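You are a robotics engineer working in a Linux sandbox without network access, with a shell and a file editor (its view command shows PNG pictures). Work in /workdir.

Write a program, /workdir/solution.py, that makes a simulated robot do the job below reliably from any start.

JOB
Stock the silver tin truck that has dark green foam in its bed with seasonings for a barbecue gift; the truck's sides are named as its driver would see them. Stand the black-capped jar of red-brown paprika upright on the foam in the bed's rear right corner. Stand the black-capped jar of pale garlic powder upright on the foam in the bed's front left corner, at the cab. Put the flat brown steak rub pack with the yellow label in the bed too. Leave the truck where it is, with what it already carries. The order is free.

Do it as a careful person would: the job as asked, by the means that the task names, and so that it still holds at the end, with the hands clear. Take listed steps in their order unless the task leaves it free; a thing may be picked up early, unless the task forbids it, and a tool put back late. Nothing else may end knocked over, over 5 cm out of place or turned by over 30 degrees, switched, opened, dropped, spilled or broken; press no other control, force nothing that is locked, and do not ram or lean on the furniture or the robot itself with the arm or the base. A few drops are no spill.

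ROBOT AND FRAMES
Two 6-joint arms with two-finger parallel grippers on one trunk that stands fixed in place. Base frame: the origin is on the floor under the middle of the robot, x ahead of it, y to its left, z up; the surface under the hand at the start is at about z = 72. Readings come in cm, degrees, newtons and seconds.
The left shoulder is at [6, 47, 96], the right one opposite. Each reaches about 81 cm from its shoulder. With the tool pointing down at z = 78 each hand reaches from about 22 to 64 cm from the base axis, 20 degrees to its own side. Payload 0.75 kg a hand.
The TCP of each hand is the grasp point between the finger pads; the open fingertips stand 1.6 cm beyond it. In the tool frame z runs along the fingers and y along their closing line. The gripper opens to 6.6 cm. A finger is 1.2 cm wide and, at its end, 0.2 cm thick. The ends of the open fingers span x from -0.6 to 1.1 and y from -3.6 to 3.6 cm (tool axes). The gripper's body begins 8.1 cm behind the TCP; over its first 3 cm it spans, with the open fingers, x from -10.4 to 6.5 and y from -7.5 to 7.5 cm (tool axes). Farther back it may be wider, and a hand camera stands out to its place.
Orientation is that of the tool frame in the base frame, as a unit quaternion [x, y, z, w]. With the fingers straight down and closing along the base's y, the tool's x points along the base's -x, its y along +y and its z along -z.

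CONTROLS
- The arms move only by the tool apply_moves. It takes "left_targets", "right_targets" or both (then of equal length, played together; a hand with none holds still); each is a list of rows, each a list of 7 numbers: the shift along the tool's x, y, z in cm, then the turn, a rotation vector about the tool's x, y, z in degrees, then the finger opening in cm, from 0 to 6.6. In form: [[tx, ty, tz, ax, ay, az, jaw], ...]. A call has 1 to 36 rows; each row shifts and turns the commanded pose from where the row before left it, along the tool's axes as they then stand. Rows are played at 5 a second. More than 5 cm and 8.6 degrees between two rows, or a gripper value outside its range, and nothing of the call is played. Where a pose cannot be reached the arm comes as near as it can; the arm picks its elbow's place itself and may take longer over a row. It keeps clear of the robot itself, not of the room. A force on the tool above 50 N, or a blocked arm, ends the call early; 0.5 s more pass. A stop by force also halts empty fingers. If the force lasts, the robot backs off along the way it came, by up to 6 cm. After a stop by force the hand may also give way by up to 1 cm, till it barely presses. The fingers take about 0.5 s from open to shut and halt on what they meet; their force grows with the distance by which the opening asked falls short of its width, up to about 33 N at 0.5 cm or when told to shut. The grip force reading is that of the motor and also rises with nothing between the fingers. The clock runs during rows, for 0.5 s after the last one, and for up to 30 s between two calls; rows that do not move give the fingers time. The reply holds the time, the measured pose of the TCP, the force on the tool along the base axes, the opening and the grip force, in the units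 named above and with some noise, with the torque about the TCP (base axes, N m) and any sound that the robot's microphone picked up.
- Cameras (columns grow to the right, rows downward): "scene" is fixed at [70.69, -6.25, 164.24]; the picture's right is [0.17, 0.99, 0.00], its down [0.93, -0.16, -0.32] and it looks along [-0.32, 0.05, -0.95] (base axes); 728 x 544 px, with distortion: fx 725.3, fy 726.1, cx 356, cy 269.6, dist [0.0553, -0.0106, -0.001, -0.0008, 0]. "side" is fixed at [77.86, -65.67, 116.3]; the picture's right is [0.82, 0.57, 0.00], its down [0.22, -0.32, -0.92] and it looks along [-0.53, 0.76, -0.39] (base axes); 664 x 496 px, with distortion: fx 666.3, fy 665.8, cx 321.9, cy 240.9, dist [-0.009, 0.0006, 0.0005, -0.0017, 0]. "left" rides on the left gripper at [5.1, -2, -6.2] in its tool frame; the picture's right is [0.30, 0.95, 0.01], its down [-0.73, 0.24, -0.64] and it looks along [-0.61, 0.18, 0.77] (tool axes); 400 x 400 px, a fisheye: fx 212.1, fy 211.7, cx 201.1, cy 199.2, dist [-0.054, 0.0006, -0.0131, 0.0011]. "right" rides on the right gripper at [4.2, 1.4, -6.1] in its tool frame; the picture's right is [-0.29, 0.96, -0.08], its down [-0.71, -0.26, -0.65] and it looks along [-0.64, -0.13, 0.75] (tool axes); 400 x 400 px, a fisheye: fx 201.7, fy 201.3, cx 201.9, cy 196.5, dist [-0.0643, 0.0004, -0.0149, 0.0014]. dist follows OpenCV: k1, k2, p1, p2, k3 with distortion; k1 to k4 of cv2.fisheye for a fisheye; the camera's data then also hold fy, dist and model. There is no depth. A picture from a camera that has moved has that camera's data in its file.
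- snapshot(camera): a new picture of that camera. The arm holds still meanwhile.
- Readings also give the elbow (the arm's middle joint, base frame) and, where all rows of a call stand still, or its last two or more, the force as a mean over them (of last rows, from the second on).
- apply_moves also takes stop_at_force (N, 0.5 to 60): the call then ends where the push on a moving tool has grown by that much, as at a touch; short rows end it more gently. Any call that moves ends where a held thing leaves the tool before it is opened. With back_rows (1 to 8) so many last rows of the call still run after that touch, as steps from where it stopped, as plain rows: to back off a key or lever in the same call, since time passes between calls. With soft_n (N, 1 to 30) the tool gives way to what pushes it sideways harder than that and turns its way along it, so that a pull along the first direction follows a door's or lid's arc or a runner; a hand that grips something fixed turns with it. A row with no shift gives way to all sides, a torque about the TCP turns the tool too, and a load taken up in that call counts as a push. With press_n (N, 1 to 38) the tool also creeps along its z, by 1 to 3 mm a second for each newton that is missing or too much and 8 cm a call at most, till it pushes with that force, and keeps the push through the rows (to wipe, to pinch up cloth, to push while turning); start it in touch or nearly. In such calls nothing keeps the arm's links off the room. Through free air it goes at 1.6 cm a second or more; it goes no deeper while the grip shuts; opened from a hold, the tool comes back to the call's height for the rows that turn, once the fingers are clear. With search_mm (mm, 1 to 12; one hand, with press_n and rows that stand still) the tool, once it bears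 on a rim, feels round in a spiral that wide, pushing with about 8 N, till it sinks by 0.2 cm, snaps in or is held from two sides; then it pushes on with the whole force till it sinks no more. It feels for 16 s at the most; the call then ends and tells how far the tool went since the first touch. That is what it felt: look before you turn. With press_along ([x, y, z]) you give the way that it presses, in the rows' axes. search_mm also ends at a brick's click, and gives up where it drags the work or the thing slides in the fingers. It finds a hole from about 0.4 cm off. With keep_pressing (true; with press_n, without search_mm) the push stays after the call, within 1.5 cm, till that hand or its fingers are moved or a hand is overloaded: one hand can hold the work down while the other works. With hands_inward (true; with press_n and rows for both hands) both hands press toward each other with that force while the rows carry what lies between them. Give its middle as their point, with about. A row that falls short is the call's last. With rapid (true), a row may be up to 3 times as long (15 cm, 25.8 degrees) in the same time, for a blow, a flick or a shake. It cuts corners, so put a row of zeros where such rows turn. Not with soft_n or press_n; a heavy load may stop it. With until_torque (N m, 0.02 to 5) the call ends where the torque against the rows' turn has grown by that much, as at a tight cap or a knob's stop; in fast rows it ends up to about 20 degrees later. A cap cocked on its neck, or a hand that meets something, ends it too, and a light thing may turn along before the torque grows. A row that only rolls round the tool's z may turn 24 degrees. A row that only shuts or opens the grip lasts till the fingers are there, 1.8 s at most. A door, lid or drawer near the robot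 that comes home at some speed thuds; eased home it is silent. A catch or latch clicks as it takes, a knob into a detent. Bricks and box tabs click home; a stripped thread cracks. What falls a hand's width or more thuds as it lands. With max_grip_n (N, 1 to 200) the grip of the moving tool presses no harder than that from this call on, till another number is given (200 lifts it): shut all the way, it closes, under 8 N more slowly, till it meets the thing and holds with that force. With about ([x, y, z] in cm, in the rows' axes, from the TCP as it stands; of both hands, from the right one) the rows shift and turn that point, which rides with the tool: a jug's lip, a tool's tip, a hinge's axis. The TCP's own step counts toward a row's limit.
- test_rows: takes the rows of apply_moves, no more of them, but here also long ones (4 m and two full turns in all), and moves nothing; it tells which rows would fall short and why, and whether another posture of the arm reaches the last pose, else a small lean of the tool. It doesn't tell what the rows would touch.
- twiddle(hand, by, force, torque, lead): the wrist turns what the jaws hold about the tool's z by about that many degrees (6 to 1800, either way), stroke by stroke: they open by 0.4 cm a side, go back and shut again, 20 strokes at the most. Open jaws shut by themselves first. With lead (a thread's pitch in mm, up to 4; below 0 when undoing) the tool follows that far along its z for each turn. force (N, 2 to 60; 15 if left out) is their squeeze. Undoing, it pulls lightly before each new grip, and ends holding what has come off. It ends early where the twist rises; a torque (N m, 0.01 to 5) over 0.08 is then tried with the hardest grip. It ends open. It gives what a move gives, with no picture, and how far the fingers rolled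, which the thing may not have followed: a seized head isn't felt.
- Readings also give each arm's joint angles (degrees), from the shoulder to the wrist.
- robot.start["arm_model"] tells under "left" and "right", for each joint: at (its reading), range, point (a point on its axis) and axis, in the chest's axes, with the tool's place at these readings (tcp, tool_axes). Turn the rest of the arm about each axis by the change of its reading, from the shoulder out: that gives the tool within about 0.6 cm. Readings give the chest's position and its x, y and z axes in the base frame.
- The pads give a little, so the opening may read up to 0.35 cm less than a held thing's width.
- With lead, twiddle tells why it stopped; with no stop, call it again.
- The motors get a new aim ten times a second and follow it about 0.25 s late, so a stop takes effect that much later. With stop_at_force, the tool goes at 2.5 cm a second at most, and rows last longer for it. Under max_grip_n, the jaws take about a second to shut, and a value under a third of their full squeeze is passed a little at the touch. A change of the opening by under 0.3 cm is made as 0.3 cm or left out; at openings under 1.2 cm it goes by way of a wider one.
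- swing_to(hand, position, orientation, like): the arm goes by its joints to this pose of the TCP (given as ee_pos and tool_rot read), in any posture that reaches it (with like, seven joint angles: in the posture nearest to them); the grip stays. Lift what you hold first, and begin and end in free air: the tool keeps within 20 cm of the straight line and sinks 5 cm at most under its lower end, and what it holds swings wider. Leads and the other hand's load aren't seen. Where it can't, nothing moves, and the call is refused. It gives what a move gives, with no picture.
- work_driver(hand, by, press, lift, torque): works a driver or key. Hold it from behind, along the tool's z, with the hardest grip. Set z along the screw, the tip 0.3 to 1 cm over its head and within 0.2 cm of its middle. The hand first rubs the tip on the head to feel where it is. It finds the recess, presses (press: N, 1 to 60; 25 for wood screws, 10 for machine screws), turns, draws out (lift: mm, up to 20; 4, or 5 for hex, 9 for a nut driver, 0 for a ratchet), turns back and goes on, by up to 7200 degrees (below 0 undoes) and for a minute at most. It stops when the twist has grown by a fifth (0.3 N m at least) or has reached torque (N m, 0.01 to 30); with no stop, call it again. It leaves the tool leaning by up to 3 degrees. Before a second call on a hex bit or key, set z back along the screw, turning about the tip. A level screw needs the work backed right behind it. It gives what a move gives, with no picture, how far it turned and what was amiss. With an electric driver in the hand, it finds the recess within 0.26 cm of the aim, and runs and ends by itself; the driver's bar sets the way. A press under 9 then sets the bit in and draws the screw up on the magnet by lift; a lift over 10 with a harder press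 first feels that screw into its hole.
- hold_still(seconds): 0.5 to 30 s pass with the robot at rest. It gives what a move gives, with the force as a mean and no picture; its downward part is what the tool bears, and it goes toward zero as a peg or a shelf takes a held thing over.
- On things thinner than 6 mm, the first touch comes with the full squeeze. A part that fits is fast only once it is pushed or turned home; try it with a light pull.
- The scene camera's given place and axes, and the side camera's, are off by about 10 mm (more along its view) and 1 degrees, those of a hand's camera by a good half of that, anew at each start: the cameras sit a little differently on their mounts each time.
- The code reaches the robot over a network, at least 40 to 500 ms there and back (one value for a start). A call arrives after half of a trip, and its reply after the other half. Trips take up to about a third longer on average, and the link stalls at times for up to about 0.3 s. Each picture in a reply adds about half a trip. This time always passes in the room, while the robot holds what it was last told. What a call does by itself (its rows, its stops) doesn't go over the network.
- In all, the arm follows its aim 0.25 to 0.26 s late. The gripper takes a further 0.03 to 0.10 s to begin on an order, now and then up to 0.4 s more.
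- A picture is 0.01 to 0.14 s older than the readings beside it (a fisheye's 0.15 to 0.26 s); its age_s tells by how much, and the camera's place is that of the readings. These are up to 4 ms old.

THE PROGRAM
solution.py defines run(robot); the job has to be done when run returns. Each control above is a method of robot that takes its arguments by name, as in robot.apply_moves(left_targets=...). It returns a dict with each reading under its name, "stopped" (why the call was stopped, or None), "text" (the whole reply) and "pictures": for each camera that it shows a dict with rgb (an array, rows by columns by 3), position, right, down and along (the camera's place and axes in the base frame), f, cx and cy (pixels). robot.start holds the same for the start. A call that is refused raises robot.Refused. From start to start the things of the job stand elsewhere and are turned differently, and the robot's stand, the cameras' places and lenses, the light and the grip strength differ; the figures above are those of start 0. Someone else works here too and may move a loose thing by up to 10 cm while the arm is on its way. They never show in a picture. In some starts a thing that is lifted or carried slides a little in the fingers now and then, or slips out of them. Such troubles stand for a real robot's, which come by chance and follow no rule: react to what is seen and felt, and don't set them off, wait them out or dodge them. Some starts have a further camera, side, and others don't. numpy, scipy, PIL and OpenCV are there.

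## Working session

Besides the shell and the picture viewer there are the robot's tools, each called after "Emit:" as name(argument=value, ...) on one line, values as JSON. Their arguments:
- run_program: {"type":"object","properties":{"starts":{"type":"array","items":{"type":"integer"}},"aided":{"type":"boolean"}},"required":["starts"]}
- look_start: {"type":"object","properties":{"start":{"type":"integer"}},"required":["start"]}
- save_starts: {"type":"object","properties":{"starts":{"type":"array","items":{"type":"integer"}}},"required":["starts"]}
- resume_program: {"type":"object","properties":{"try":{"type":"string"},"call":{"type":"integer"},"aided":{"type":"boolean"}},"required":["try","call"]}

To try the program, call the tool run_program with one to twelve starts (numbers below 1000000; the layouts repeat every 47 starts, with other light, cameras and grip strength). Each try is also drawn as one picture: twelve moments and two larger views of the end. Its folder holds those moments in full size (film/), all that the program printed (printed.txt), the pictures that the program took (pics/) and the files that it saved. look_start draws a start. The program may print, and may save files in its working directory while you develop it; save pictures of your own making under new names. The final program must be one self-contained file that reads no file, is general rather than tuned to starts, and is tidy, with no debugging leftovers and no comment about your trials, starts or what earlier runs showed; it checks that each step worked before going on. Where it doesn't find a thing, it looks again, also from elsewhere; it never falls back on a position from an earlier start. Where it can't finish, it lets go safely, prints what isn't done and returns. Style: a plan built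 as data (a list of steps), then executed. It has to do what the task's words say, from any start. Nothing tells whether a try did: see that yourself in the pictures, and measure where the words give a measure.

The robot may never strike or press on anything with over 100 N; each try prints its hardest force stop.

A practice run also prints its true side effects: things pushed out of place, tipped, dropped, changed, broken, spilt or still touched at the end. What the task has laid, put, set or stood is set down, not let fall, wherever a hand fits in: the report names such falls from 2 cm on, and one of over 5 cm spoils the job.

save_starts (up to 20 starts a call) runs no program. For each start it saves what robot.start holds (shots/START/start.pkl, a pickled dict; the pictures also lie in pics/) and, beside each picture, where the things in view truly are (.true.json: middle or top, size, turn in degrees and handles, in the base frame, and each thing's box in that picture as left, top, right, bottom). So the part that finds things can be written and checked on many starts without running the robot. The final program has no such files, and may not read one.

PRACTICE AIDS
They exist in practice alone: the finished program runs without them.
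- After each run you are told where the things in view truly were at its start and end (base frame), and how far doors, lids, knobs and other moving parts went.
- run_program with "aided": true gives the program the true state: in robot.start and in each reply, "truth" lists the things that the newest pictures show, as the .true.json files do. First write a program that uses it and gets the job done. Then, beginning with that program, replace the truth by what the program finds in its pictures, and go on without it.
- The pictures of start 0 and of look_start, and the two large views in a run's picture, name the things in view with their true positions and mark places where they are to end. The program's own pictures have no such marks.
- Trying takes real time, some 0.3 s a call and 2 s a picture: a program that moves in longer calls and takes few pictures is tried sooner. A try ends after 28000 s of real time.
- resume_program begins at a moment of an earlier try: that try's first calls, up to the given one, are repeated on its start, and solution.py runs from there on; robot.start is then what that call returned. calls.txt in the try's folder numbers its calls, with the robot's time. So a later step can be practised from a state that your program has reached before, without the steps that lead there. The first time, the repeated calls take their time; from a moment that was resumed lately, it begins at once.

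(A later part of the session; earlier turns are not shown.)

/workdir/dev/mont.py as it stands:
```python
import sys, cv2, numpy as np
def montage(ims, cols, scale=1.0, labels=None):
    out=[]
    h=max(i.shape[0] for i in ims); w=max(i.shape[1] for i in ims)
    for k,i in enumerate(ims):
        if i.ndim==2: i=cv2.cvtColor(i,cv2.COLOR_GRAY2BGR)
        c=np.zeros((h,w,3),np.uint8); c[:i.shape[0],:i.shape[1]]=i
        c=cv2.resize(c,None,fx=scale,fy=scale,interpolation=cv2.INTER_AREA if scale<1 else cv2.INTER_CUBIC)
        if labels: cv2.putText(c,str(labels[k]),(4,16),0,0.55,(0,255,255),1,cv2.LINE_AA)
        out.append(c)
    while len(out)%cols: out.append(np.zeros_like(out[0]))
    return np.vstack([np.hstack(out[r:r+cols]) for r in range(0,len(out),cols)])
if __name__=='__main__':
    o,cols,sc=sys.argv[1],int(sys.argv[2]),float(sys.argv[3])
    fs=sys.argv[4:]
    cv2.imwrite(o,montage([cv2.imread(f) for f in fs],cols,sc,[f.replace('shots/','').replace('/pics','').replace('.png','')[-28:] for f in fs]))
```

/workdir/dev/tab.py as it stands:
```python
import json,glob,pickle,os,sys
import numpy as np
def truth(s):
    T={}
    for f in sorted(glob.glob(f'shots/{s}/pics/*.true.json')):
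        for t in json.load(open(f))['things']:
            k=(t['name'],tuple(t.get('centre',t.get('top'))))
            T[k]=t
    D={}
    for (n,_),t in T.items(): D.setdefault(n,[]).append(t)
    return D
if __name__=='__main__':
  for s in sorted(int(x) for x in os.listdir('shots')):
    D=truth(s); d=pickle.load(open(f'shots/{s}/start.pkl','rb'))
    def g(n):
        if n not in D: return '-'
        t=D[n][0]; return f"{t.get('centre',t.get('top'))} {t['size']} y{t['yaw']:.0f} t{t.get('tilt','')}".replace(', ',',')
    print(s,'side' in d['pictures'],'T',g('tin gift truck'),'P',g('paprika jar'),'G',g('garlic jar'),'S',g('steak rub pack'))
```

```bash
cd /workdir; python3 dev/tab.py | tail -14; cat > dev/tab2.py <<'E'
import sys; sys.path.insert(0,'dev')
from tab import *
names=set()
for s in sorted(int(x) for x in os.listdir('shots')):
    D=truth(s); names|=set(D)
    b=D['gift truck bed'][0]; c=np.array(b['top']); a=np.radians(b['yaw']); R=np.array([[np.cos(a),np.sin(a),0],[-np.sin(a),np.cos(a),0],[0,0,1]])
    zt=D['garlic jar'][0]['foot_top_z'][0]
    def rel(n):
        if n not in D: return '-'
        return ' '.join(str(np.round(R@(np.array(t.get('centre',t.get('top')))-c),1).tolist()).replace(', ',',')+(str(t['size'][0]) if 'corner' in n else '') for t in D[n])
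    print(s,b['top'],b['size'],b['yaw'],round(c[2]-zt,1),'RR',rel("truck bed's rear right corner"),'FL',rel("truck bed's front left corner"),'L',rel('lemon candy bar'),'C',rel('cocoa candy bar'),'tuft',rel('paper shred tuft'))
print(names)
E
python3 dev/tab2.py
```

```text
20 True T - P [49.7,-25.7,74.5] [4.2,4.2,9.3] y6 t0 G [41.5,14.0,74.2] [3.9,3.9,8.7] y64 t0 S [31.1,-20.6,74.1] [3.5,1.1,8.6] y158 t0
21 True T - P [38.7,-20.7,77.6] [4.2,4.2,9.4] y-91 t0 G [36.0,26.8,77.4] [4.1,4.1,9.0] y-40 t0 S [34.4,-8.9,77.4] [3.6,1.2,9.0] y122 t0
22 True T [48.7,-4.8,76.8] [26.4,15.3,10.1] y-96 t0 P [44.9,-30.4,75.1] [4.0,4.0,8.8] y-177 t0 G [43.5,14.3,75.0] [3.9,3.9,8.7] y120 t0 S [38.3,-23.0,75.0] [3.6,1.2,8.7] y178 t0
23 True T [45.9,2.1,77.1] [26.9,15.6,10.3] y-91 t0 P [39.7,-15.2,75.2] [3.9,3.9,8.7] y-162 t0 G [34.9,38.6,75.3] [4.0,4.0,8.9] y-132 t0 S [30.5,-12.6,75.2] [3.7,1.2,8.6] y-54 t0
24 True T [46.9,-0.1,77.0] [26.4,15.3,10.0] y-89 t0 P [38.8,-17.7,75.3] [4.0,4.0,8.9] y148 t0 G [34.1,32.3,75.2] [3.9,3.9,8.7] y21 t0 S [24.1,-17.9,75.1] [3.5,1.1,8.3] y88 t0
25 True T [50.1,-3.1,79.4] [27.8,16.1,10.6] y-96 t0 P [43.5,-21.6,77.4] [4.0,4.0,8.9] y-135 t0 G [41.8,22.6,77.5] [4.1,4.1,9.1] y61 t0 S [33.8,-20.5,77.2] [3.8,1.2,8.6] y160 t0
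26 True T [52.8,-9.9,79.5] [27.8,16.1,10.6] y-96 t0 P [44.0,-29.7,77.3] [3.9,3.9,8.6] y-177 t0 G [47.5,12.6,77.6] [4.1,4.1,9.1] y-71 t0 S [38.0,-23.6,77.7] [3.6,1.2,9.3] y-42 t0
27 True T [49.5,8.2,80.6] [27.6,16.0,10.5] y-85 t0 P [39.2,-11.5,78.5] [3.8,3.8,8.5] y-85 t0 G [29.1,44.6,78.7] [4.1,4.1,9.1] y-123 t0 S [28.8,-14.4,78.8] [3.8,1.3,9.2] y-57 t0
28 True T [49.6,-9.2,80.6] [27.6,16.0,10.5] y-93 t0 P [40.4,-29.7,78.6] [3.9,3.9,8.7] y-64 t0 G [39.4,25.2,78.8] [4.1,4.1,9.1] y-21 t0 S [23.4,-15.0,78.6] [3.6,1.2,8.8] y143 t0
29 True T [57.4,-14.0,80.2] [27.4,15.9,10.5] y-97 t0 P [41.9,-25.3,78.4] [4.1,4.1,9.1] y4 t0 G [40.7,30.0,78.4] [4.1,4.1,9.0] y-100 t0 S [44.6,-9.9,78.2] [3.8,1.2,8.7] y171 t0
30 True T [46.7,11.7,79.2] [27.2,15.8,10.4] y-98 t0 P [38.7,-12.7,77.4] [4.0,4.0,9.0] y-116 t0 G [29.7,36.6,77.4] [4.0,4.0,8.9] y-130 t0 S [24.8,-3.2,77.2] [3.7,1.2,8.5] y79 t0
31 True T [48.1,-2.5,77.6] [26.6,15.4,10.1] y-93 t0 P [48.5,-21.8,75.5] [3.6,3.6,8.1] y35 t0 G [42.6,18.5,75.8] [3.9,3.9,8.7] y-169 t0 S [36.5,0.9,75.7] [3.5,1.1,8.5] y-14 t0
32 True T [50.7,-1.1,79.1] [27.2,15.8,10.4] y-70 t0 P [45.4,-26.9,76.9] [3.8,3.8,8.3] y-101 t0 G [40.4,27.3,77.2] [4.0,4.0,8.9] y-63 t0 S [34.6,-13.1,77.3] [3.6,1.2,9.1] y159 t0
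33 True T [52.8,5.5,80.3] [27.8,16.1,10.6] y-88 t0 P [48.5,-10.8,78.6] [4.3,4.3,9.5] y-88 t0 G [39.2,26.1,78.4] [4.1,4.1,9.1] y-155 t0 S [44.3,-16.7,78.4] [3.8,1.2,9.1] y-53 t0
0 [57.5, -2.9, 76.6] [15.6, 10.1] -97.0 4.6 RR [-5.3,-2.4,-0.3]5.5 FL [5.7,2.6,-0.5]4.6 L [-2.7,3.6,2.5] C [-0.9,3.6,2.5] tuft [-5.5,4.5,0.5] [3.0,5.4,2.1]
1 [51.1, 2.5, 75.3] [15.2, 9.8] -98.0 4.5 RR [-5.1,-2.3,-0.3]5.4 FL [5.7,2.5,-0.5]4.5 L [-2.5,3.6,2.4] C [-0.8,3.5,2.4] tuft [-5.4,4.3,0.4] [2.7,3.3,0.6]
2 [52.7, 6.2, 74.9] [15.1, 9.8] -91.0 4.4 RR [-5.1,-2.3,-0.3]5.3 FL [5.7,2.6,-0.5]4.4 L [-2.6,3.6,2.4] C [-0.9,3.5,2.4] tuft [-5.4,4.3,0.4] [2.6,3.1,0.6]
3 [48.1, 4.0, 76.8] [15.7, 10.2] -88.0 4.6 RR [-5.3,-2.5,-0.3]5.6 FL [5.8,2.7,-0.5]4.6 L [-2.8,3.6,2.5] C [-1.0,3.6,2.5] tuft [-5.7,4.2,0.5] [3.0,5.4,2.1]
4 [44.6, 9.5, 74.5] [15.1, 9.8] -74.0 4.4 RR [-5.1,-2.4,-0.3]5.3 FL [5.6,2.5,-0.5]4.4 L [-2.6,3.4,2.4] C [-0.9,3.5,2.4] tuft [-5.4,4.3,0.5] [2.7,3.1,0.6]
5 [52.8, 0.1, 75.9] [15.3, 9.9] -92.0 4.5 RR [-5.1,-2.3,-0.3]5.4 FL [5.7,2.6,-0.5]4.5 L [-2.5,3.6,2.5] C [-0.8,3.6,2.5] tuft [2.7,3.5,0.6] [-5.6,4.2,0.5]
6 [47.9, 11.9, 78.5] [15.8, 10.2] -85.0 4.6 RR [-5.2,-2.5,-0.3]5.6 FL [5.9,2.6,-0.5]4.6 L [-2.7,3.6,2.5] C [-0.9,3.6,2.5] tuft [32.2,3.7,-3.7]
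7 [44.2, 7.4, 77.0] [15.7, 10.1] -84.0 4.6 RR [-5.3,-2.5,-0.3]5.6 FL [5.8,2.6,-0.5]4.6 L [-2.7,3.6,2.5] C [-0.9,3.6,2.5] tuft [-5.6,4.2,0.4] [3.0,5.4,2.1]
8 [46.5, 7.3, 77.3] [15.9, 10.3] -85.0 4.7 RR [-5.3,-2.5,-0.3]5.6 FL [5.9,2.8,-0.5]4.6 L [-2.8,3.7,2.6] C [-1.0,3.7,2.6] tuft [-5.8,4.2,0.5] [40.0,-1.4,-3.7]
9 [51.1, 8.0, 76.6] [15.5, 10.0] -90.0 4.6 RR [-5.2,-2.4,-0.3]5.5 FL [5.8,2.6,-0.5]4.5 L [-2.6,3.6,2.5] C [-0.9,3.6,2.5] tuft [-5.5,4.3,0.4]
10 [49.0, 11.0, 76.9] [15.8, 10.2] -86.0 4.7 RR [-5.3,-2.4,-0.3]5.6 FL [5.9,2.7,-0.5]4.6 L [-2.6,3.7,2.5] C [-0.8,3.7,2.5] tuft [-5.6,4.4,0.4] [2.7,3.4,0.6]
11 [52.5, 11.5, 77.3] [15.5, 10.0] -71.0 4.6 RR [-5.2,-2.4,-0.3]5.5 FL [5.8,2.7,-0.5]4.5 L [-2.7,3.7,2.5] C [-0.9,3.6,2.5] tuft [-5.4,4.2,0.5] [3.0,5.4,2.1]
12 [50.3, 18.7, 77.5] [15.7, 10.1] -71.0 4.6 RR [-5.3,-2.4,-0.3]5.5 FL [5.8,2.7,-0.5]4.6 L [-2.7,3.7,2.5] C [-0.9,3.7,2.5] tuft [-5.5,4.2,0.5] [3.0,5.4,2.1]
13 [52.7, 7.6, 75.8] [15.6, 10.1] -109.0 4.5 RR [-5.2,-2.4,-0.3]5.5 FL [5.8,2.7,-0.4]4.6 L [-2.6,3.6,2.5] C [-0.9,3.6,2.5] tuft [-5.5,4.4,0.5] [3.0,5.4,2.2]
14 [54.9, 7.9, 75.0] [15.4, 9.9] -88.0 4.5 RR [-5.2,-2.3,-0.3]5.4 FL [5.7,2.6,-0.5]4.5 L [-2.7,3.6,2.4] C [-0.9,3.6,2.4] tuft [-5.4,4.3,0.5] [-16.4,10.9,-3.6]
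15 [47.9, 11.4, 77.4] [15.7, 10.1] -87.0 4.6 RR [-5.3,-2.3,-0.3]5.6 FL [5.8,2.7,-0.5]4.6 L [-2.7,3.7,2.5] C [-0.9,3.7,2.5] tuft [-5.5,4.4,0.5] [3.1,5.4,2.1]
16 [51.0, 3.7, 75.9] [15.5, 10.0] -93.0 4.6 RR [-5.2,-2.4,-0.3]5.5 FL [5.8,2.7,-0.5]4.5 L [-2.7,3.7,2.5] C [-0.9,3.7,2.5] tuft [31.6,3.9,-3.6]
17 [51.4, 1.4, 77.3] [15.7, 10.1] -94.0 4.6 RR [-5.2,-2.5,-0.3]5.5 FL [5.8,2.6,-0.5]4.6 L [-2.7,3.6,2.5] C [-0.9,3.6,2.5] tuft [32.0,3.8,-3.6] [3.1,5.4,2.2]
18 [47.4, 13.0, 75.6] [15.3, 9.9] -64.0 4.5 RR [-5.2,-2.4,-0.3]5.4 FL [5.7,2.6,-0.5]4.5 L [-2.6,3.5,2.4] C [-0.9,3.6,2.4] tuft [-5.4,4.2,0.5] [3.0,5.2,2.1]
19 [52.0, -2.6, 76.7] [15.5, 10.0] -95.0 4.6 RR [-5.2,-2.4,-0.3]5.5 FL [5.7,2.6,-0.5]4.5 L - C [-0.9,3.5,2.5] tuft [31.6,3.8,-3.6] [2.7,3.3,0.6]
20 [50.8, -2.1, 74.3] [15.2, 9.9] -89.0 4.4 RR [-5.0,-2.4,-0.2]5.4 FL [5.6,2.6,-0.4]4.5 L [-2.6,3.4,2.5] C [-0.9,3.5,2.5] tuft [-5.4,4.2,0.5] [2.9,5.3,2.1]
21 [46.2, 5.1, 77.5] [15.7, 10.1] -88.0 4.6 RR [-5.3,-2.4,-0.3]5.6 FL [5.8,2.7,-0.4]4.6 L [-2.7,3.7,2.6] C [-1.0,3.6,2.6] tuft [-5.7,4.2,0.5] [3.0,5.4,2.2]
22 [49.3, 0.4, 75.1] [15.2, 9.8] -96.0 4.4 RR [-5.1,-2.4,-0.2]5.4 FL [5.7,2.6,-0.4]4.4 L [-2.6,3.4,2.5] C [-0.9,3.4,2.5] tuft [-5.3,4.1,0.5] [2.6,3.2,0.7]
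23 [46.0, 7.3, 75.4] [15.4, 10.0] -91.0 4.5 RR [-5.3,-2.4,-0.3]5.5 FL [5.8,2.6,-0.5]4.5 L [-2.7,3.6,2.5] C [-1.0,3.6,2.5] tuft [-5.6,4.0,0.5] [3.0,5.4,2.1]
24 [46.8, 5.1, 75.3] [15.1, 9.8] -89.0 4.4 RR [-5.0,-2.4,-0.3]5.3 FL [5.5,2.6,-0.4]4.4 L [-2.6,3.4,2.5] C [-0.9,3.5,2.5] tuft [-5.3,4.1,0.5] [2.9,5.2,2.1]
25 [50.6, 2.3, 77.6] [15.9, 10.3] -96.0 4.7 RR [-5.4,-2.4,-0.3]5.6 FL [5.9,2.7,-0.5]4.7 L [-2.7,3.7,2.6] C [-0.9,3.7,2.6] tuft [-5.5,4.4,0.5] [2.7,3.6,0.6]
26 [53.4, -4.5, 77.7] [15.9, 10.3] -96.0 4.7 RR [-5.4,-2.4,-0.3]5.6 FL [5.9,2.7,-0.5]4.7 L - C [-0.9,3.7,2.5] tuft [32.5,3.7,-3.7] [2.7,3.7,0.6]
27 [49.0, 13.6, 78.9] [15.8, 10.2] -85.0 4.7 RR [-5.3,-2.5,-0.3]5.6 FL [5.9,2.7,-0.5]4.6 L [-2.8,3.7,2.5] C [-1.0,3.7,2.5] tuft [-5.7,4.2,0.4] [3.0,5.5,2.1] [34.7,0.1,-3.7]
28 [49.9, -3.8, 78.9] [15.8, 10.2] -93.0 4.7 RR [-5.3,-2.5,-0.3]5.6 FL [5.9,2.7,-0.5]4.6 L [-2.7,3.7,2.5] C [-0.9,3.7,2.5] tuft [3.1,5.5,2.1] [-5.5,4.2,0.4]
29 [58.1, -8.6, 78.5] [15.7, 10.2] -97.0 4.6 RR [-5.2,-2.5,-0.3]5.6 FL [5.9,2.6,-0.5]4.6 L - C [-0.8,3.6,2.5] tuft [23.8,-1.2,-3.7] [3.1,5.4,2.1]
30 [47.4, 17.0, 77.5] [15.6, 10.1] -98.0 4.6 RR [-5.2,-2.4,-0.3]5.5 FL [5.8,2.7,-0.5]4.6 L [-2.6,3.7,2.5] C [-0.9,3.6,2.5] tuft [34.4,10.6,-3.6] [3.1,5.5,2.1]
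31 [48.4, 2.7, 75.9] [15.2, 9.8] -93.0 4.5 RR [-5.1,-2.4,-0.3]5.4 FL [5.7,2.6,-0.5]4.5 L [-2.6,3.6,2.5] C [-0.8,3.6,2.5] tuft [2.7,3.4,0.6]
32 [48.9, 3.9, 77.3] [15.6, 10.1] -70.0 4.6 RR [-5.2,-2.4,-0.3]5.5 FL [5.8,2.7,-0.5]4.6 L [-2.7,3.6,2.5] C [-0.9,3.6,2.5] tuft [-5.5,4.5,0.5]
33 [52.7, 10.9, 78.5] [15.9, 10.3] -88.0 4.7 RR [-5.4,-2.5,-0.3]5.6 FL [5.9,2.7,-0.5]4.7 L [-2.7,3.7,2.5] C [-1.0,3.6,2.5] tuft [-5.7,4.3,0.5] [3.1,5.4,2.2]
{'paper shred scrap', 'steak rub pack', 'gift truck bed', 'floral foam block', 'gift truck rear left wheel', 'lemon candy bar', 'gift truck rear right wheel', 'cocoa candy bar', 'tin gift truck', "truck bed's front left corner", 'gift truck front right wheel', 'paper shred tuft', 'jar cap', 'gift truck front left wheel', 'nougat multipack', 'garlic jar', 'mint candy bar', "truck bed's rear right corner", 'paprika jar'}
```

```bash
cd /workdir; python3 dev/mont.py view/m1.png 3 0.9 shots/{1,2,3,4,5,6,7,8,9}/pics/000_side.png
python3 dev/mont.py view/m2.png 4 1.2 shots/{1,2,3,4,5,6}/pics/000_{left,right}.png
python3 - <<'E'
import pickle,numpy as np
from scipy.spatial.transform import Rotation as Ro
np.set_printoptions(precision=2,suppress=True,linewidth=200)
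for s in range(34):
    d=pickle.load(open(f'shots/{s}/start.pkl','rb'))
    o=[]
    for h in ('left','right'):
        p=d['pictures'][h];R=Ro.from_quat(d[h+'_tool_rot']).as_matrix()
        o+= [R.T@(p['position']-d[h+'_ee_pos']),R.T@p['along'],p['f'],p['rgb'].shape[0]]
    p=d['pictures']['scene']
    print(s,*o,p['position'].round(),p['f'],p['rgb'].shape[:2],d['pictures']['side']['position'].round())
E
```

```text
0 [ 5.03 -1.95 -6.05] [-0.61  0.18  0.77] 212.1 400 [ 4.27  1.33 -6.14] [-0.64 -0.13  0.75] 201.7 400 [ 71.  -6. 164.] 725.3 (544, 728) [ 78. -66. 116.]
1 [ 5.08 -1.37 -6.62] [-0.57  0.15  0.8 ] 206.7 400 [ 5.61  0.88 -6.43] [-0.53 -0.14  0.84] 192.7 400 [ 66.   1. 164.] 739.8 (544, 728) [ 28.  74. 122.]
2 [ 5.27 -1.95 -6.32] [-0.52  0.13  0.84] 207.6 400 [ 4.77  1.24 -6.39] [-0.55 -0.14  0.82] 197.6 400 [ 40. -15. 161.] 662.4 (544, 728) [105.  17. 114.]
3 [ 5.2  -1.44 -6.16] [-0.6   0.22  0.77] 182.0 400 [ 4.7   1.06 -6.53] [-0.56 -0.15  0.81] 209.6 400 [ 50.  12. 163.] 754.7 (544, 728) [-17.  50. 109.]
4 [ 5.44 -0.85 -6.21] [-0.56  0.15  0.82] 203.2 400 [ 4.72  1.15 -6.2 ] [-0.54 -0.09  0.84] 199.7 400 [  8.   7. 163.] 692.9 (544, 728) [ 42.  78. 105.]
5 [ 5.38 -1.25 -6.22] [-0.57  0.16  0.8 ] 207.2 400 [ 4.83  1.07 -6.22] [-0.58 -0.18  0.8 ] 197.7 400 [ 59.  26. 196.] 732.5 (544, 728) [ 17.  65. 119.]
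6 [ 4.32 -1.17 -6.04] [-0.57  0.19  0.8 ] 183.2 400 [ 4.92  1.29 -6.72] [-0.59 -0.11  0.8 ] 208.9 400 [ 42.  28. 165.] 602.5 (544, 728) [ 93.  50. 105.]
7 [ 5.29 -1.35 -6.34] [-0.6   0.21  0.77] 203.0 400 [ 4.58  0.44 -6.29] [-0.62 -0.19  0.76] 201.1 400 [ 59.  11. 164.] 716.1 (544, 728) [100.  27. 117.]
8 [ 4.69 -0.61 -6.09] [-0.56  0.12  0.82] 195.7 400 [ 4.49  1.79 -6.39] [-0.63 -0.12  0.77] 196.9 400 [ 27.  11. 169.] 623.7 (544, 728) [104.   6. 123.]
9 [ 5.39 -1.39 -6.34] [-0.59  0.1   0.8 ] 207.8 400 [ 4.74  1.45 -6.59] [-0.59 -0.1   0.8 ] 200.7 400 [ 26.  10. 169.] 584.1 (544, 728) [  4. 118. 110.]
10 [ 4.67 -0.84 -6.08] [-0.59  0.2   0.78] 191.8 400 [ 4.83  1.58 -6.55] [-0.64 -0.12  0.76] 189.4 400 [  3.   5. 160.] 697.4 (544, 728) [100.  15. 122.]
11 [ 5.15 -1.25 -6.45] [-0.51  0.14  0.85] 211.3 400 [ 4.92  1.85 -6.42] [-0.6  -0.13  0.79] 201.1 400 [ 35.  29. 202.] 725.3 (544, 728) [ 93.  44. 123.]
12 [ 4.71 -1.85 -6.36] [-0.54  0.12  0.83] 209.8 400 [ 5.06  1.86 -6.61] [-0.56 -0.18  0.8 ] 204.4 400 [ 57.   5. 164.] 746.0 (544, 728) [106.  -8. 113.]
13 [ 5.24 -1.19 -6.54] [-0.6   0.16  0.78] 223.4 400 [ 5.3   1.85 -6.41] [-0.53 -0.12  0.84] 208.1 400 [ 49.  27. 163.] 598.3 (544, 728) [ 69.  69. 106.]
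14 [ 4.31 -1.67 -6.39] [-0.65  0.14  0.75] 198.4 400 [ 4.47  1.69 -6.27] [-0.62 -0.11  0.78] 213.3 400 [ 33.  14. 167.] 576.5 (544, 728) [ 22.  77. 113.]
15 [ 5.57 -1.13 -6.56] [-0.54  0.19  0.82] 202.4 400 [ 4.68  1.19 -6.63] [-0.61 -0.22  0.76] 210.1 400 [ 58.  11. 166.] 714.6 (544, 728) [ 10.  80. 114.]
16 [ 4.73 -1.42 -6.08] [-0.55  0.2   0.81] 193.8 400 [ 4.89  1.23 -6.67] [-0.57 -0.09  0.82] 204.7 400 [ 42.  20. 164.] 635.6 (544, 728) [104.  -7. 119.]
17 [ 5.34 -1.39 -6.59] [-0.6   0.1   0.79] 210.6 400 [ 4.8   1.5  -6.32] [-0.6  -0.12  0.79] 199.3 400 [ 59. -10. 166.] 747.2 (544, 728) [ 37.  72. 115.]
18 [ 5.52 -1.57 -6.68] [-0.61  0.12  0.78] 197.7 400 [ 5.07  0.89 -6.79] [-0.62 -0.11  0.78] 195.2 400 [ 44.   0. 166.] 714.2 (544, 728) [-24.  42. 115.]
19 [ 5.01 -1.28 -6.19] [-0.54  0.2   0.82] 204.1 400 [ 5.02  0.72 -6.76] [-0.59 -0.21  0.78] 202.9 400 [ 21.  12. 168.] 540.9 (544, 728) [108.  24. 113.]
20 [ 5.05 -1.26 -6.2 ] [-0.53  0.15  0.84] 200.2 400 [ 4.59  1.07 -6.2 ] [-0.64 -0.14  0.76] 192.2 400 [ 15.  16. 158.] 534.2 (544, 728) [ 98.  32. 102.]
21 [ 5.16 -1.51 -6.38] [-0.64  0.11  0.76] 187.7 400 [ 4.78  1.38 -6.61] [-0.54 -0.08  0.84] 212.8 400 [ 43.   5. 167.] 725.3 (544, 728) [ 53.  71. 116.]
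22 [ 5.39 -0.82 -6.67] [-0.64  0.14  0.76] 202.0 400 [ 4.82  1.39 -6.81] [-0.6  -0.12  0.79] 197.1 400 [ 53.  -5. 162.] 739.8 (544, 728) [ 92.  36. 110.]
23 [ 5.51 -0.99 -6.31] [-0.57  0.15  0.81] 198.2 400 [ 5.13  1.86 -6.54] [-0.61 -0.11  0.79] 214.1 400 [ 11.  16. 166.] 565.4 (544, 728) [ 27.  84. 119.]
24 [ 5.55 -1.15 -6.5 ] [-0.59  0.21  0.78] 194.8 400 [ 5.11  1.06 -6.65] [-0.57 -0.14  0.81] 201.5 400 [  8.  -2. 163.] 655.7 (544, 728) [101.  -2. 120.]
25 [ 5.08 -1.82 -6.41] [-0.61  0.2   0.77] 202.6 400 [ 4.57  1.84 -6.25] [-0.52 -0.1   0.85] 198.4 400 [ 54.   4. 164.] 754.7 (544, 728) [104. -12. 115.]
26 [ 4.84 -1.21 -6.33] [-0.6   0.17  0.78] 217.9 400 [ 4.95  1.55 -6.37] [-0.53 -0.08  0.85] 191.2 400 [ 42.  11. 165.] 677.2 (544, 728) [ 31.  65. 107.]
27 [ 4.73 -0.88 -6.14] [-0.6   0.23  0.76] 202.9 400 [ 4.85  1.47 -6.34] [-0.52 -0.1   0.85] 204.6 400 [ 44. -10. 206.] 754.7 (544, 728) [ 86.  65. 126.]
28 [ 4.11 -1.69 -6.08] [-0.62  0.11  0.78] 204.1 400 [ 4.58  1.1  -6.28] [-0.64 -0.17  0.75] 202.5 400 [ 29.  12. 173.] 522.0 (544, 728) [ 91.  50. 115.]
29 [ 5.24 -1.05 -6.23] [-0.54  0.12  0.83] 207.0 400 [ 5.28  0.85 -6.29] [-0.63 -0.21  0.75] 205.2 400 [ 63.  17. 171.] 654.2 (544, 728) [108.  36. 123.]
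30 [ 5.27 -1.16 -6.45] [-0.58  0.08  0.81] 203.5 400 [ 5.02  0.96 -6.54] [-0.55 -0.08  0.83] 199.7 400 [ 11.   6. 169.] 732.4 (544, 728) [  8.  85. 105.]
31 [ 4.4  -1.77 -6.38] [-0.59  0.2   0.79] 202.5 400 [ 5.07  1.84 -6.62] [-0.51 -0.2   0.83] 194.7 400 [ 63.  -7. 160.] 718.8 (544, 728) [100.  23. 117.]
32 [ 4.59 -0.81 -6.13] [-0.52  0.12  0.85] 197.1 400 [ 4.63  1.6  -6.32] [-0.61 -0.15  0.78] 186.9 400 [ 12.  -9. 167.] 637.9 (544, 728) [  9.  71. 114.]
33 [ 5.58 -1.4  -6.65] [-0.51  0.15  0.85] 220.7 400 [ 5.11  0.59 -6.21] [-0.6  -0.21  0.77] 210.0 400 [ 51.   4. 166.] 666.9 (544, 728) [ 19.  73. 113.]
```

View /workdir/view/m1.png

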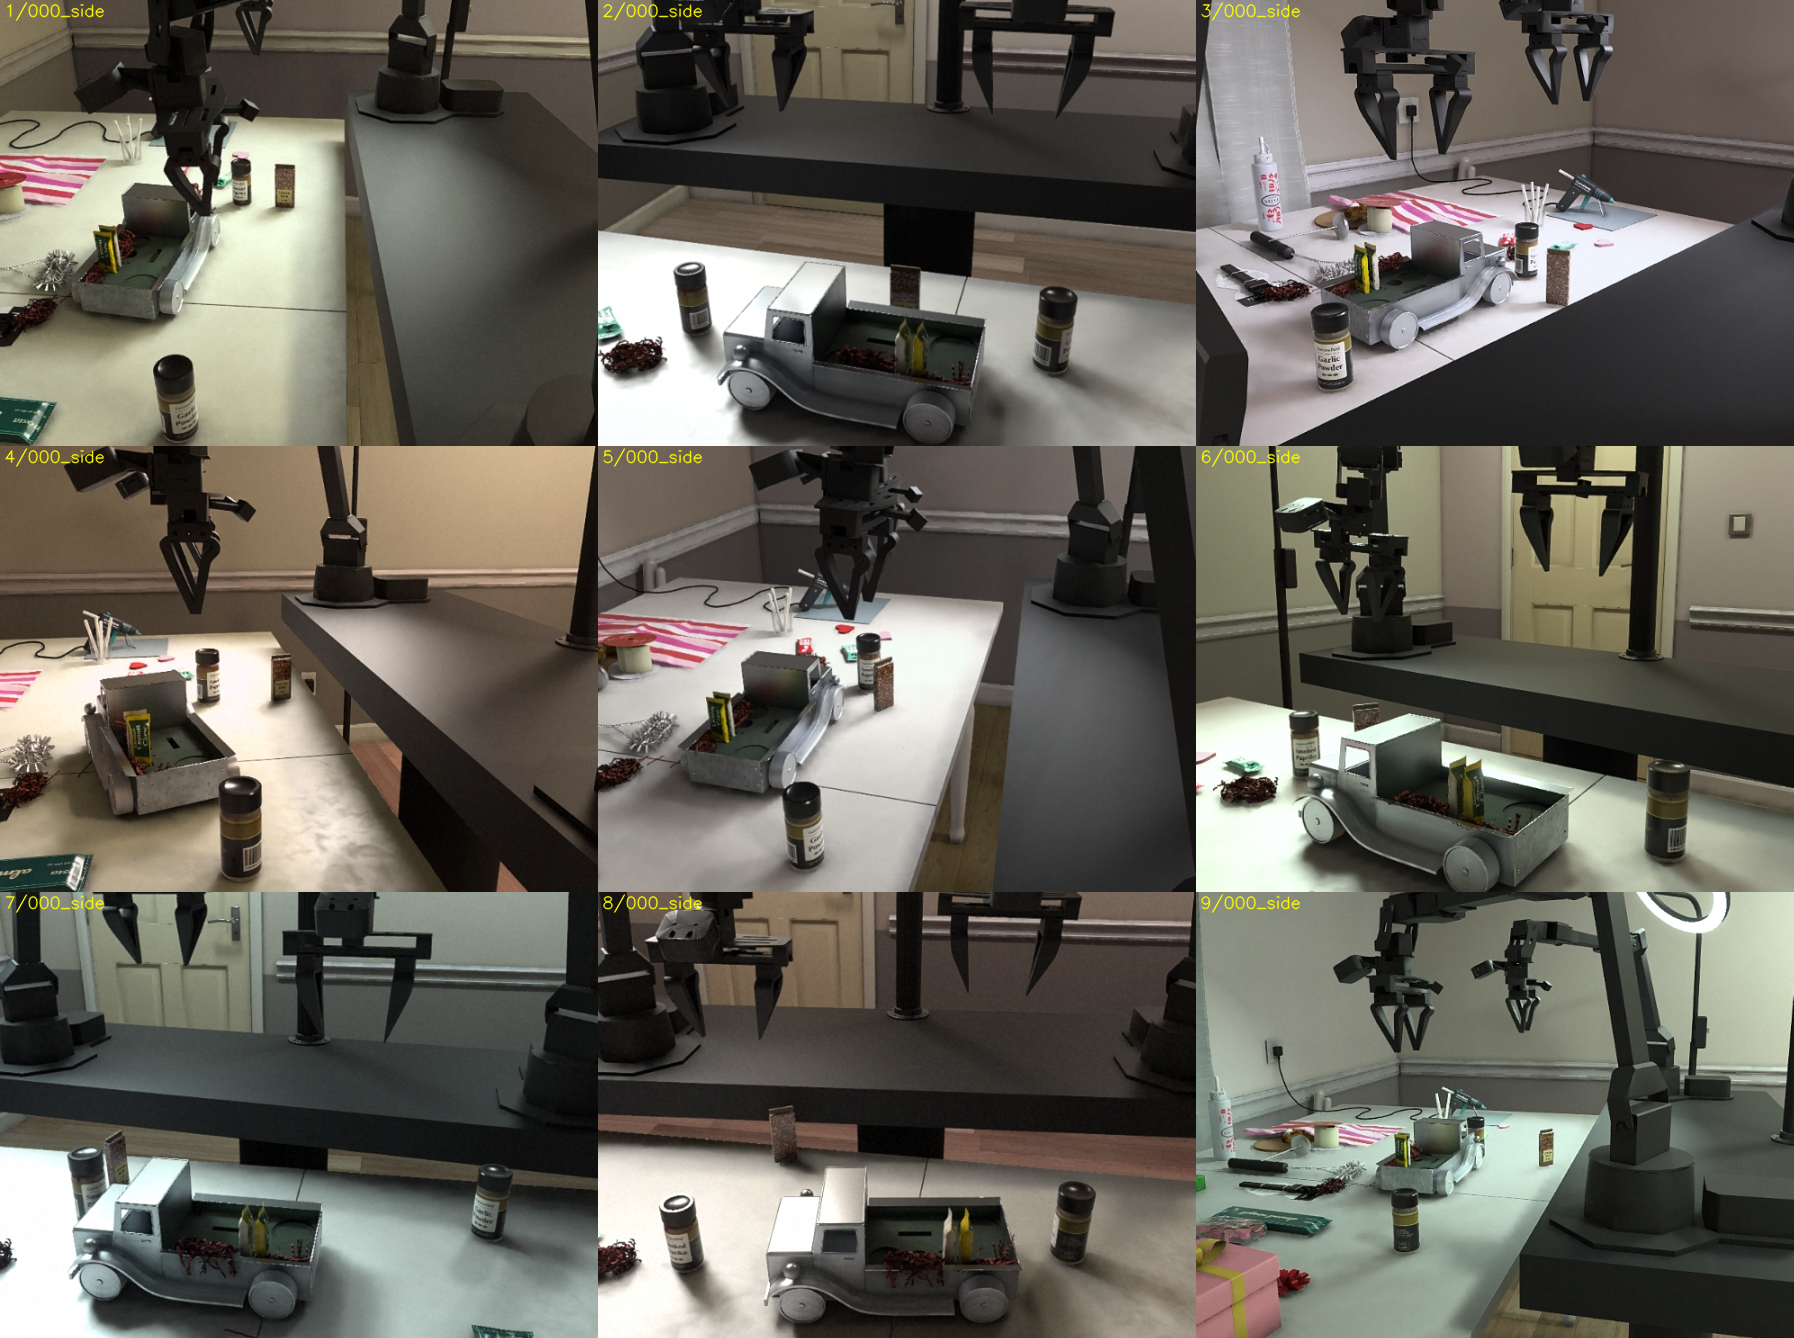

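View /workdir/view/m2.png

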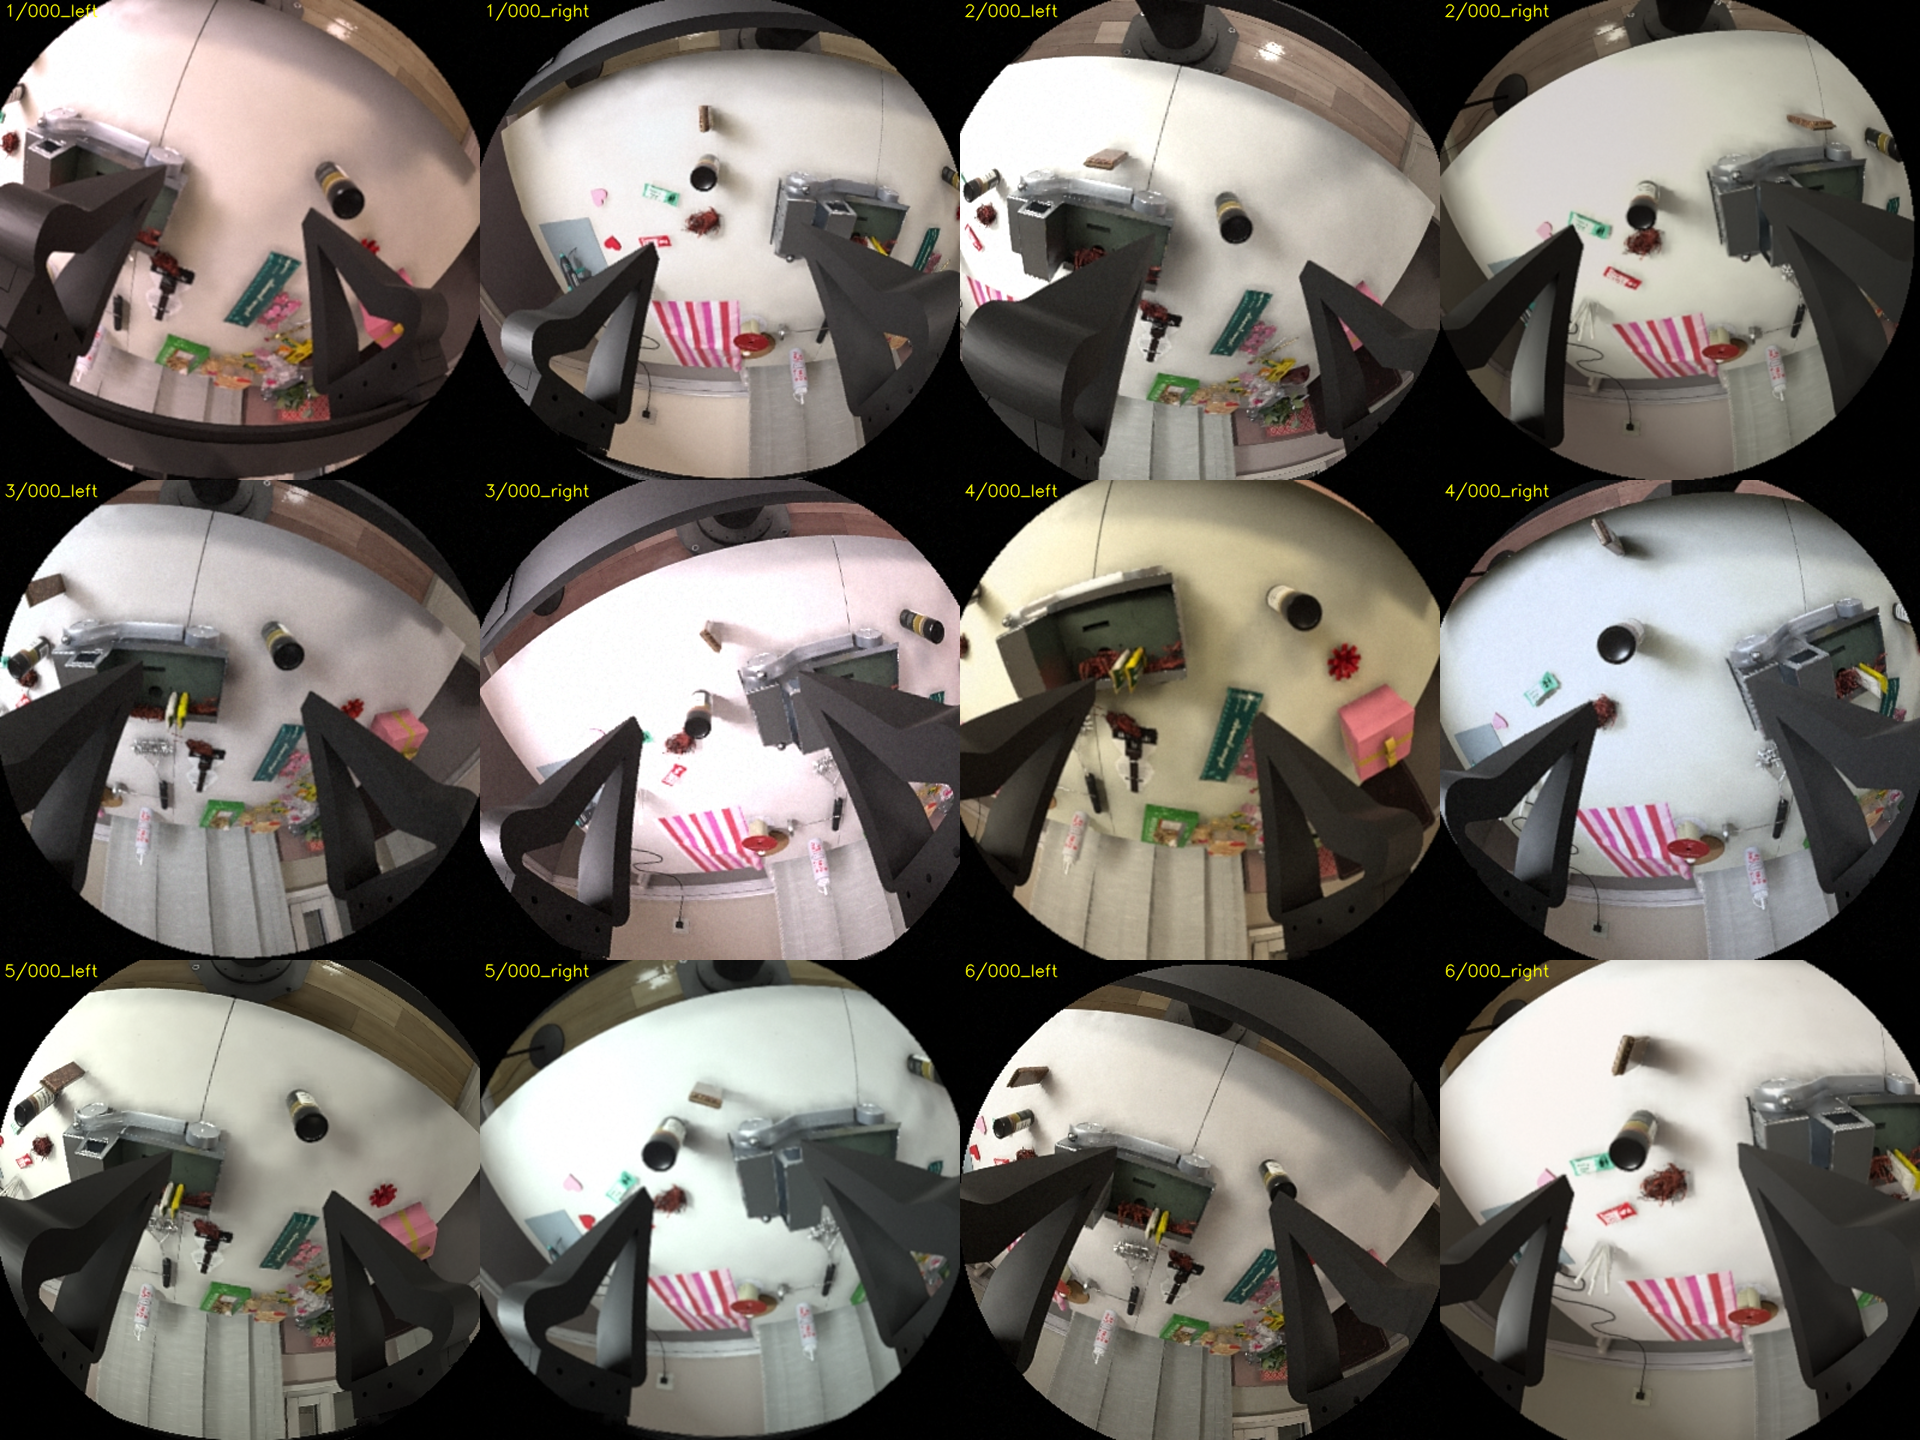

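```bash
cd /workdir; cat > solution.py <<'E'
import numpy as np, pickle, time
from scipy.spatial.transform import Rotation as Ro
LOG=[]
DOWN=np.diag([-1.,1,-1])
def Rz(d): return Ro.from_euler('z',d,degrees=True).as_matrix()
def run(robot):
    st={'r':robot.start}
    LOG.append(('start',robot.start))
    def pose(h): return np.array(st['r'][h+'_ee_pos']),Ro.from_quat(st['r'][h+'_tool_rot']).as_matrix()
    cmd={h:pose(h) for h in('left','right')}
    def rows(h,p,R,jaw,n=None):
        p0,R0=cmd[h]; rv=Ro.from_matrix(R0.T@R).as_rotvec()
        n=n or int(max(1,np.ceil(np.linalg.norm(p-p0)/3),np.ceil(np.degrees(np.linalg.norm(rv))/7)))
        out=[]
        for i in range(n):
            Ri=R0@Ro.from_rotvec(rv*i/n).as_matrix()
            out.append([*(Ri.T@(p-p0)/n),*np.degrees(rv/n),jaw])
        cmd[h]=(np.array(p,float),R)
        return [[float(x) for x in r] for r in out]
    def go(h,p,R,jaw=6.6):
        t=time.time()
        r=robot.apply_moves(**{h+'_targets':rows(h,np.array(p,float),R,jaw)}); st['r']=r
        q,Q=pose(h)
        print(h,np.round(p,1),'err',np.round(q-p,2),np.round(np.degrees(Ro.from_matrix(Q@R.T).as_rotvec()),1),'F',r[h+'_contact_force'],'J',r[h+'_joint angles'],r['stopped'],list(r['pictures']),'t',r['time_s'],round(time.time()-t,1))
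        LOG.append(('go',r))
        return r
    def snap(c):
        t=time.time();r=robot.snapshot(camera=c); LOG.append(('snap',r)); print('snap',c,r.get('time_s'),round(time.time()-t,1)); return r
    T={t['name']:t for t in robot.start['truth']}
    r=go('left',[32,42,104],DOWN); print(r['text']); print(r.keys())
    go('right',[32,-42,104],DOWN)
    r=snap('scene'); print(r['text']); print(r.keys())
    snap('side')
    b=np.array(T['gift truck bed']['top'])
    for d,yaw in [((0,0,22),0),((0,0,15),0),((5,0,13),0),((5,-5,13),0),((3,-3,13),-45),((3,-3,13),-90),((0,5,13),-90),((9,0,13),0),((-8,0,12),0)]:
        go('left',b+d,Rz(yaw)@DOWN); snap('left')
    g=np.array(T['garlic jar']['centre'])
    for d,yaw in [((0,0,18),0),((0,0,11),0),((-6,0,8),0),((0,0,8),0)]:
        go('left',g+d,Rz(yaw)@DOWN); snap('left')
    go('left',[32,42,104],DOWN)
    for d,yaw in [((0,0,22),0),((0,0,15),0),((0,5,13),0),((0,5,13),45),((0,5,13),90)]:
        go('right',b+d,Rz(yaw)@DOWN); snap('right')
    for n in('paprika jar','steak rub pack'):
      g=np.array(T[n]['centre'])
      for d,yaw in [((0,0,18),0),((0,0,11),0),((0,0,8),0),((0,0,8),90)]:
        go('right',g+d,Rz(yaw)@DOWN); snap('right')
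    print(robot.test_rows(right_targets=[[20,0,0,0,0,0,6.6],[-100,0,0,0,0,0,6.6]]))
    pickle.dump(LOG,open('log.pkl','wb'))
E
```

```text
(no output)
```

Emit:
run_program(starts=[1], aided=true)

```text
start 1: the program ran to its end; ended at 62 s after 58 calls; force stops 0; side effects: none; picture: runs/003_start1/film.png
truly, at the start (base frame, cm): paprika jar middle [38.9, -26.3, 74.9], turned 164.0 degrees; truck bed's rear right corner top [49.5, 7.9, 75.0], turned -98.0 degrees; garlic jar middle [40.2, 28.9, 75.2], turned -133.0 degrees; truck bed's front left corner top [52.8, -3.5, 74.8], turned -98.0 degrees; steak rub pack middle [30.6, -25.0, 75.2], turned 174.0 degrees; gift truck bed top [51.1, 2.5, 75.3], turned -98.0 degrees; jar cap middle [40.2, 28.9, 79.0], turned -133.0 degrees; gift truck rear right wheel middle [45.3, 7.6, 73.2], turned to 0.0 degrees (shut 0.0, open 360.0); jar cap middle [38.9, -26.3, 78.4], turned 164.0 degrees; lemon candy bar middle [55.0, 4.5, 77.7], turned -1.0 degrees; cocoa candy bar middle [54.7, 2.8, 77.7], turned -1.0 degrees; paper shred tuft middle [56.1, 7.2, 75.7]; floral foam block middle [51.1, 2.5, 73.8], turned -98.0 degrees; paper shred tuft middle [54.0, -0.6, 75.9]; gift truck rear left wheel middle [58.1, 5.7, 73.2], turned to 0.0 degrees (shut 0.0, open 360.0); gift truck front right wheel middle [42.6, -10.8, 73.2], turned to 0.0 degrees (shut 0.0, open 360.0)
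truly, at the end (base frame, cm): paprika jar middle [38.9, -26.3, 74.9], turned 164.0 degrees; truck bed's rear right corner top [49.5, 7.9, 75.0], turned -98.0 degrees; garlic jar middle [40.2, 28.9, 75.2], turned -133.0 degrees; truck bed's front left corner top [52.8, -3.5, 74.8], turned -98.0 degrees; steak rub pack middle [30.6, -25.0, 75.2], turned 174.0 degrees; gift truck bed top [51.1, 2.5, 75.3], turned -98.0 degrees; jar cap middle [38.9, -26.3, 78.4], turned 164.0 degrees; mint candy bar middle [43.1, -35.8, 71.4], turned -117.0 degrees; wooden heart middle [41.1, -49.6, 71.1], turned -49.0 degrees; paper shred tuft middle [49.7, -28.9, 71.7]; cherry candy bar middle [53.2, -39.9, 71.4], turned -89.0 degrees; gift truck front right wheel middle [42.6, -10.8, 73.2], turned to 0.0 degrees (shut 0.0, open 360.0); wooden heart middle [52.5, -50.3, 71.1], turned -111.0 degrees; tin gift truck middle [50.3, -2.7, 77.0], turned -98.0 degrees; jar cap middle [40.2, 28.9, 79.0], turned -133.0 degrees; box lid middle [57.7, 57.3, 79.6], turned -115.0 degrees
truly, parts that move: gift truck rear right wheel turns from 0 (shut) to 360 (open) degrees: 0 at the start, 0 to 0 on the way, 0 at the end; gift truck rear left wheel turns from 0 (shut) to 360 (open) degrees: 0 at the start, 0 to 0 on the way, 0 at the end; gift truck front right wheel turns from 0 (shut) to 360 (open) degrees: 0 at the start, 0 to 0 on the way, 0 at the end; gift truck front left wheel turns from 0 (shut) to 360 (open) degrees: 0 at the start, 0 to 0 on the way, 0 at the end
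ld fall short: row 2 (row 2: joint 2 at its end (1 is at the shoulder); short by 33.9 cm and 0.0 degrees; no clear posture reaches the last pose from here)', 'right hand would fall short': 'row 2 (row 2: joint 2 at its end (1 is at the shoulder); short by 33.9 cm and 0.0 degrees; no clear posture reaches the last pose from here)', 'truth': [{'name': 'paprika jar', 'centre': [38.9, -26.3, 74.9], 'size': [3.7, 3.7, 8.1], 'yaw': 164.0, 'tilt': 0, 'foot_top_z': [70.8, 78.9]}, {'name': "truck bed's rear right corner", 'top': [49.5, 7.9, 75.0], 'size': [5.4, 5.4], 'yaw': -98.0}, {'name': 'garlic jar', 'centre': [40.2, 28.9, 75.2], 'size': [3.9, 3.9, 8.7], 'yaw': -133.0, 'tilt': 0, 'foot_top_z': [70.8, 79.5]}, {'name': "truck bed's front left corner", 'top': [52.8, -3.5, 74.8], 'size': [4.5, 4.5], 'yaw': -98.0}, {'name': 'steak rub pack', 'centre': [30.6, -25.0, 75.2], 'size': [3.7, 1.2, 8.8], 'yaw': 174.0, 'tilt': 0, 'foot_top_z': [70.8, 79.6]}, {'name': 'gift truck bed', 'top': [51.1, 2.5, 75.3], 'size': [15.2, 9.8], 'yaw': -98.0}, {'name': 'jar cap', 'centre': [38.9, -26.3, 78.4], 'size': [3.8, 3.8, 1.8], 'yaw': 164.0, 'tilt': 0, 'foot_top_z': [77.5, 79.3]}, {'name': 'mint candy bar', 'centre': [43.1, -35.8, 71.4], 'size': [6.7, 2.7, 1.2], 'yaw': -117.0, 'tilt': 0, 'foot_top_z': [70.8, 72.0]}, {'name': 'wooden heart', 'centre': [41.1, -49.6, 71.1], 'size': [4.4, 3.7, 0.6], 'yaw': -49.0, 'tilt': 0, 'foot_top_z': [70.8, 71.4]}, {'name': 'paper shred tuft', 'centre': [49.7, -28.9, 71.7], 'corners': [[51.4, -30.5, 71.5], [50.2, -26.5, 71.5], [47.9, -27.1, 71.3], [49.2, -31.2, 71.2]], 'top_z': 73.0}, {'name': 'cherry candy bar', 'centre': [53.2, -39.9, 71.4], 'size': [6.7, 2.7, 1.2], 'yaw': -89.0, 'tilt': 0, 'foot_top_z': [70.8, 72.0]}, {'name': 'gift truck front right wheel', 'centre':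 [42.6, -10.8, 73.2], 'moves': 'turns', 'axis': [0.99, -0.15, 0.0], 'pivot': [43.5, -11.0, 73.2], 'now': 0.0, 'shut_open': [0.0, 360.0]}, {'name': 'wooden heart', 'centre': [52.5, -50.3, 71.1], 'size': [4.4, 3.7, 0.6], 'yaw': -111.0, 'tilt': 0, 'foot_top_z': [70.8, 71.4]}, {'name': 'tin gift truck', 'centre': [50.3, -2.7, 77.0], 'size': [26.6, 15.4, 10.1], 'yaw': -98.0, 'tilt': 0, 'foot_top_z': [71.9, 82.0]}, {'name': 'jar cap', 'centre': [40.2, 28.9, 79.0], 'size': [4.1, 4.1, 1.9], 'yaw': -133.0, 'tilt': 0, 'foot_top_z': [78.1, 80.0]}, {'name': 'box lid', 'centre': [57.7, 57.3, 79.6], 'size': [12.6, 12.6, 4.7], 'yaw': -115.0, 'tilt': 0, 'foot_top_z': [77.2, 81.9]}], 'pictures': {}}
```

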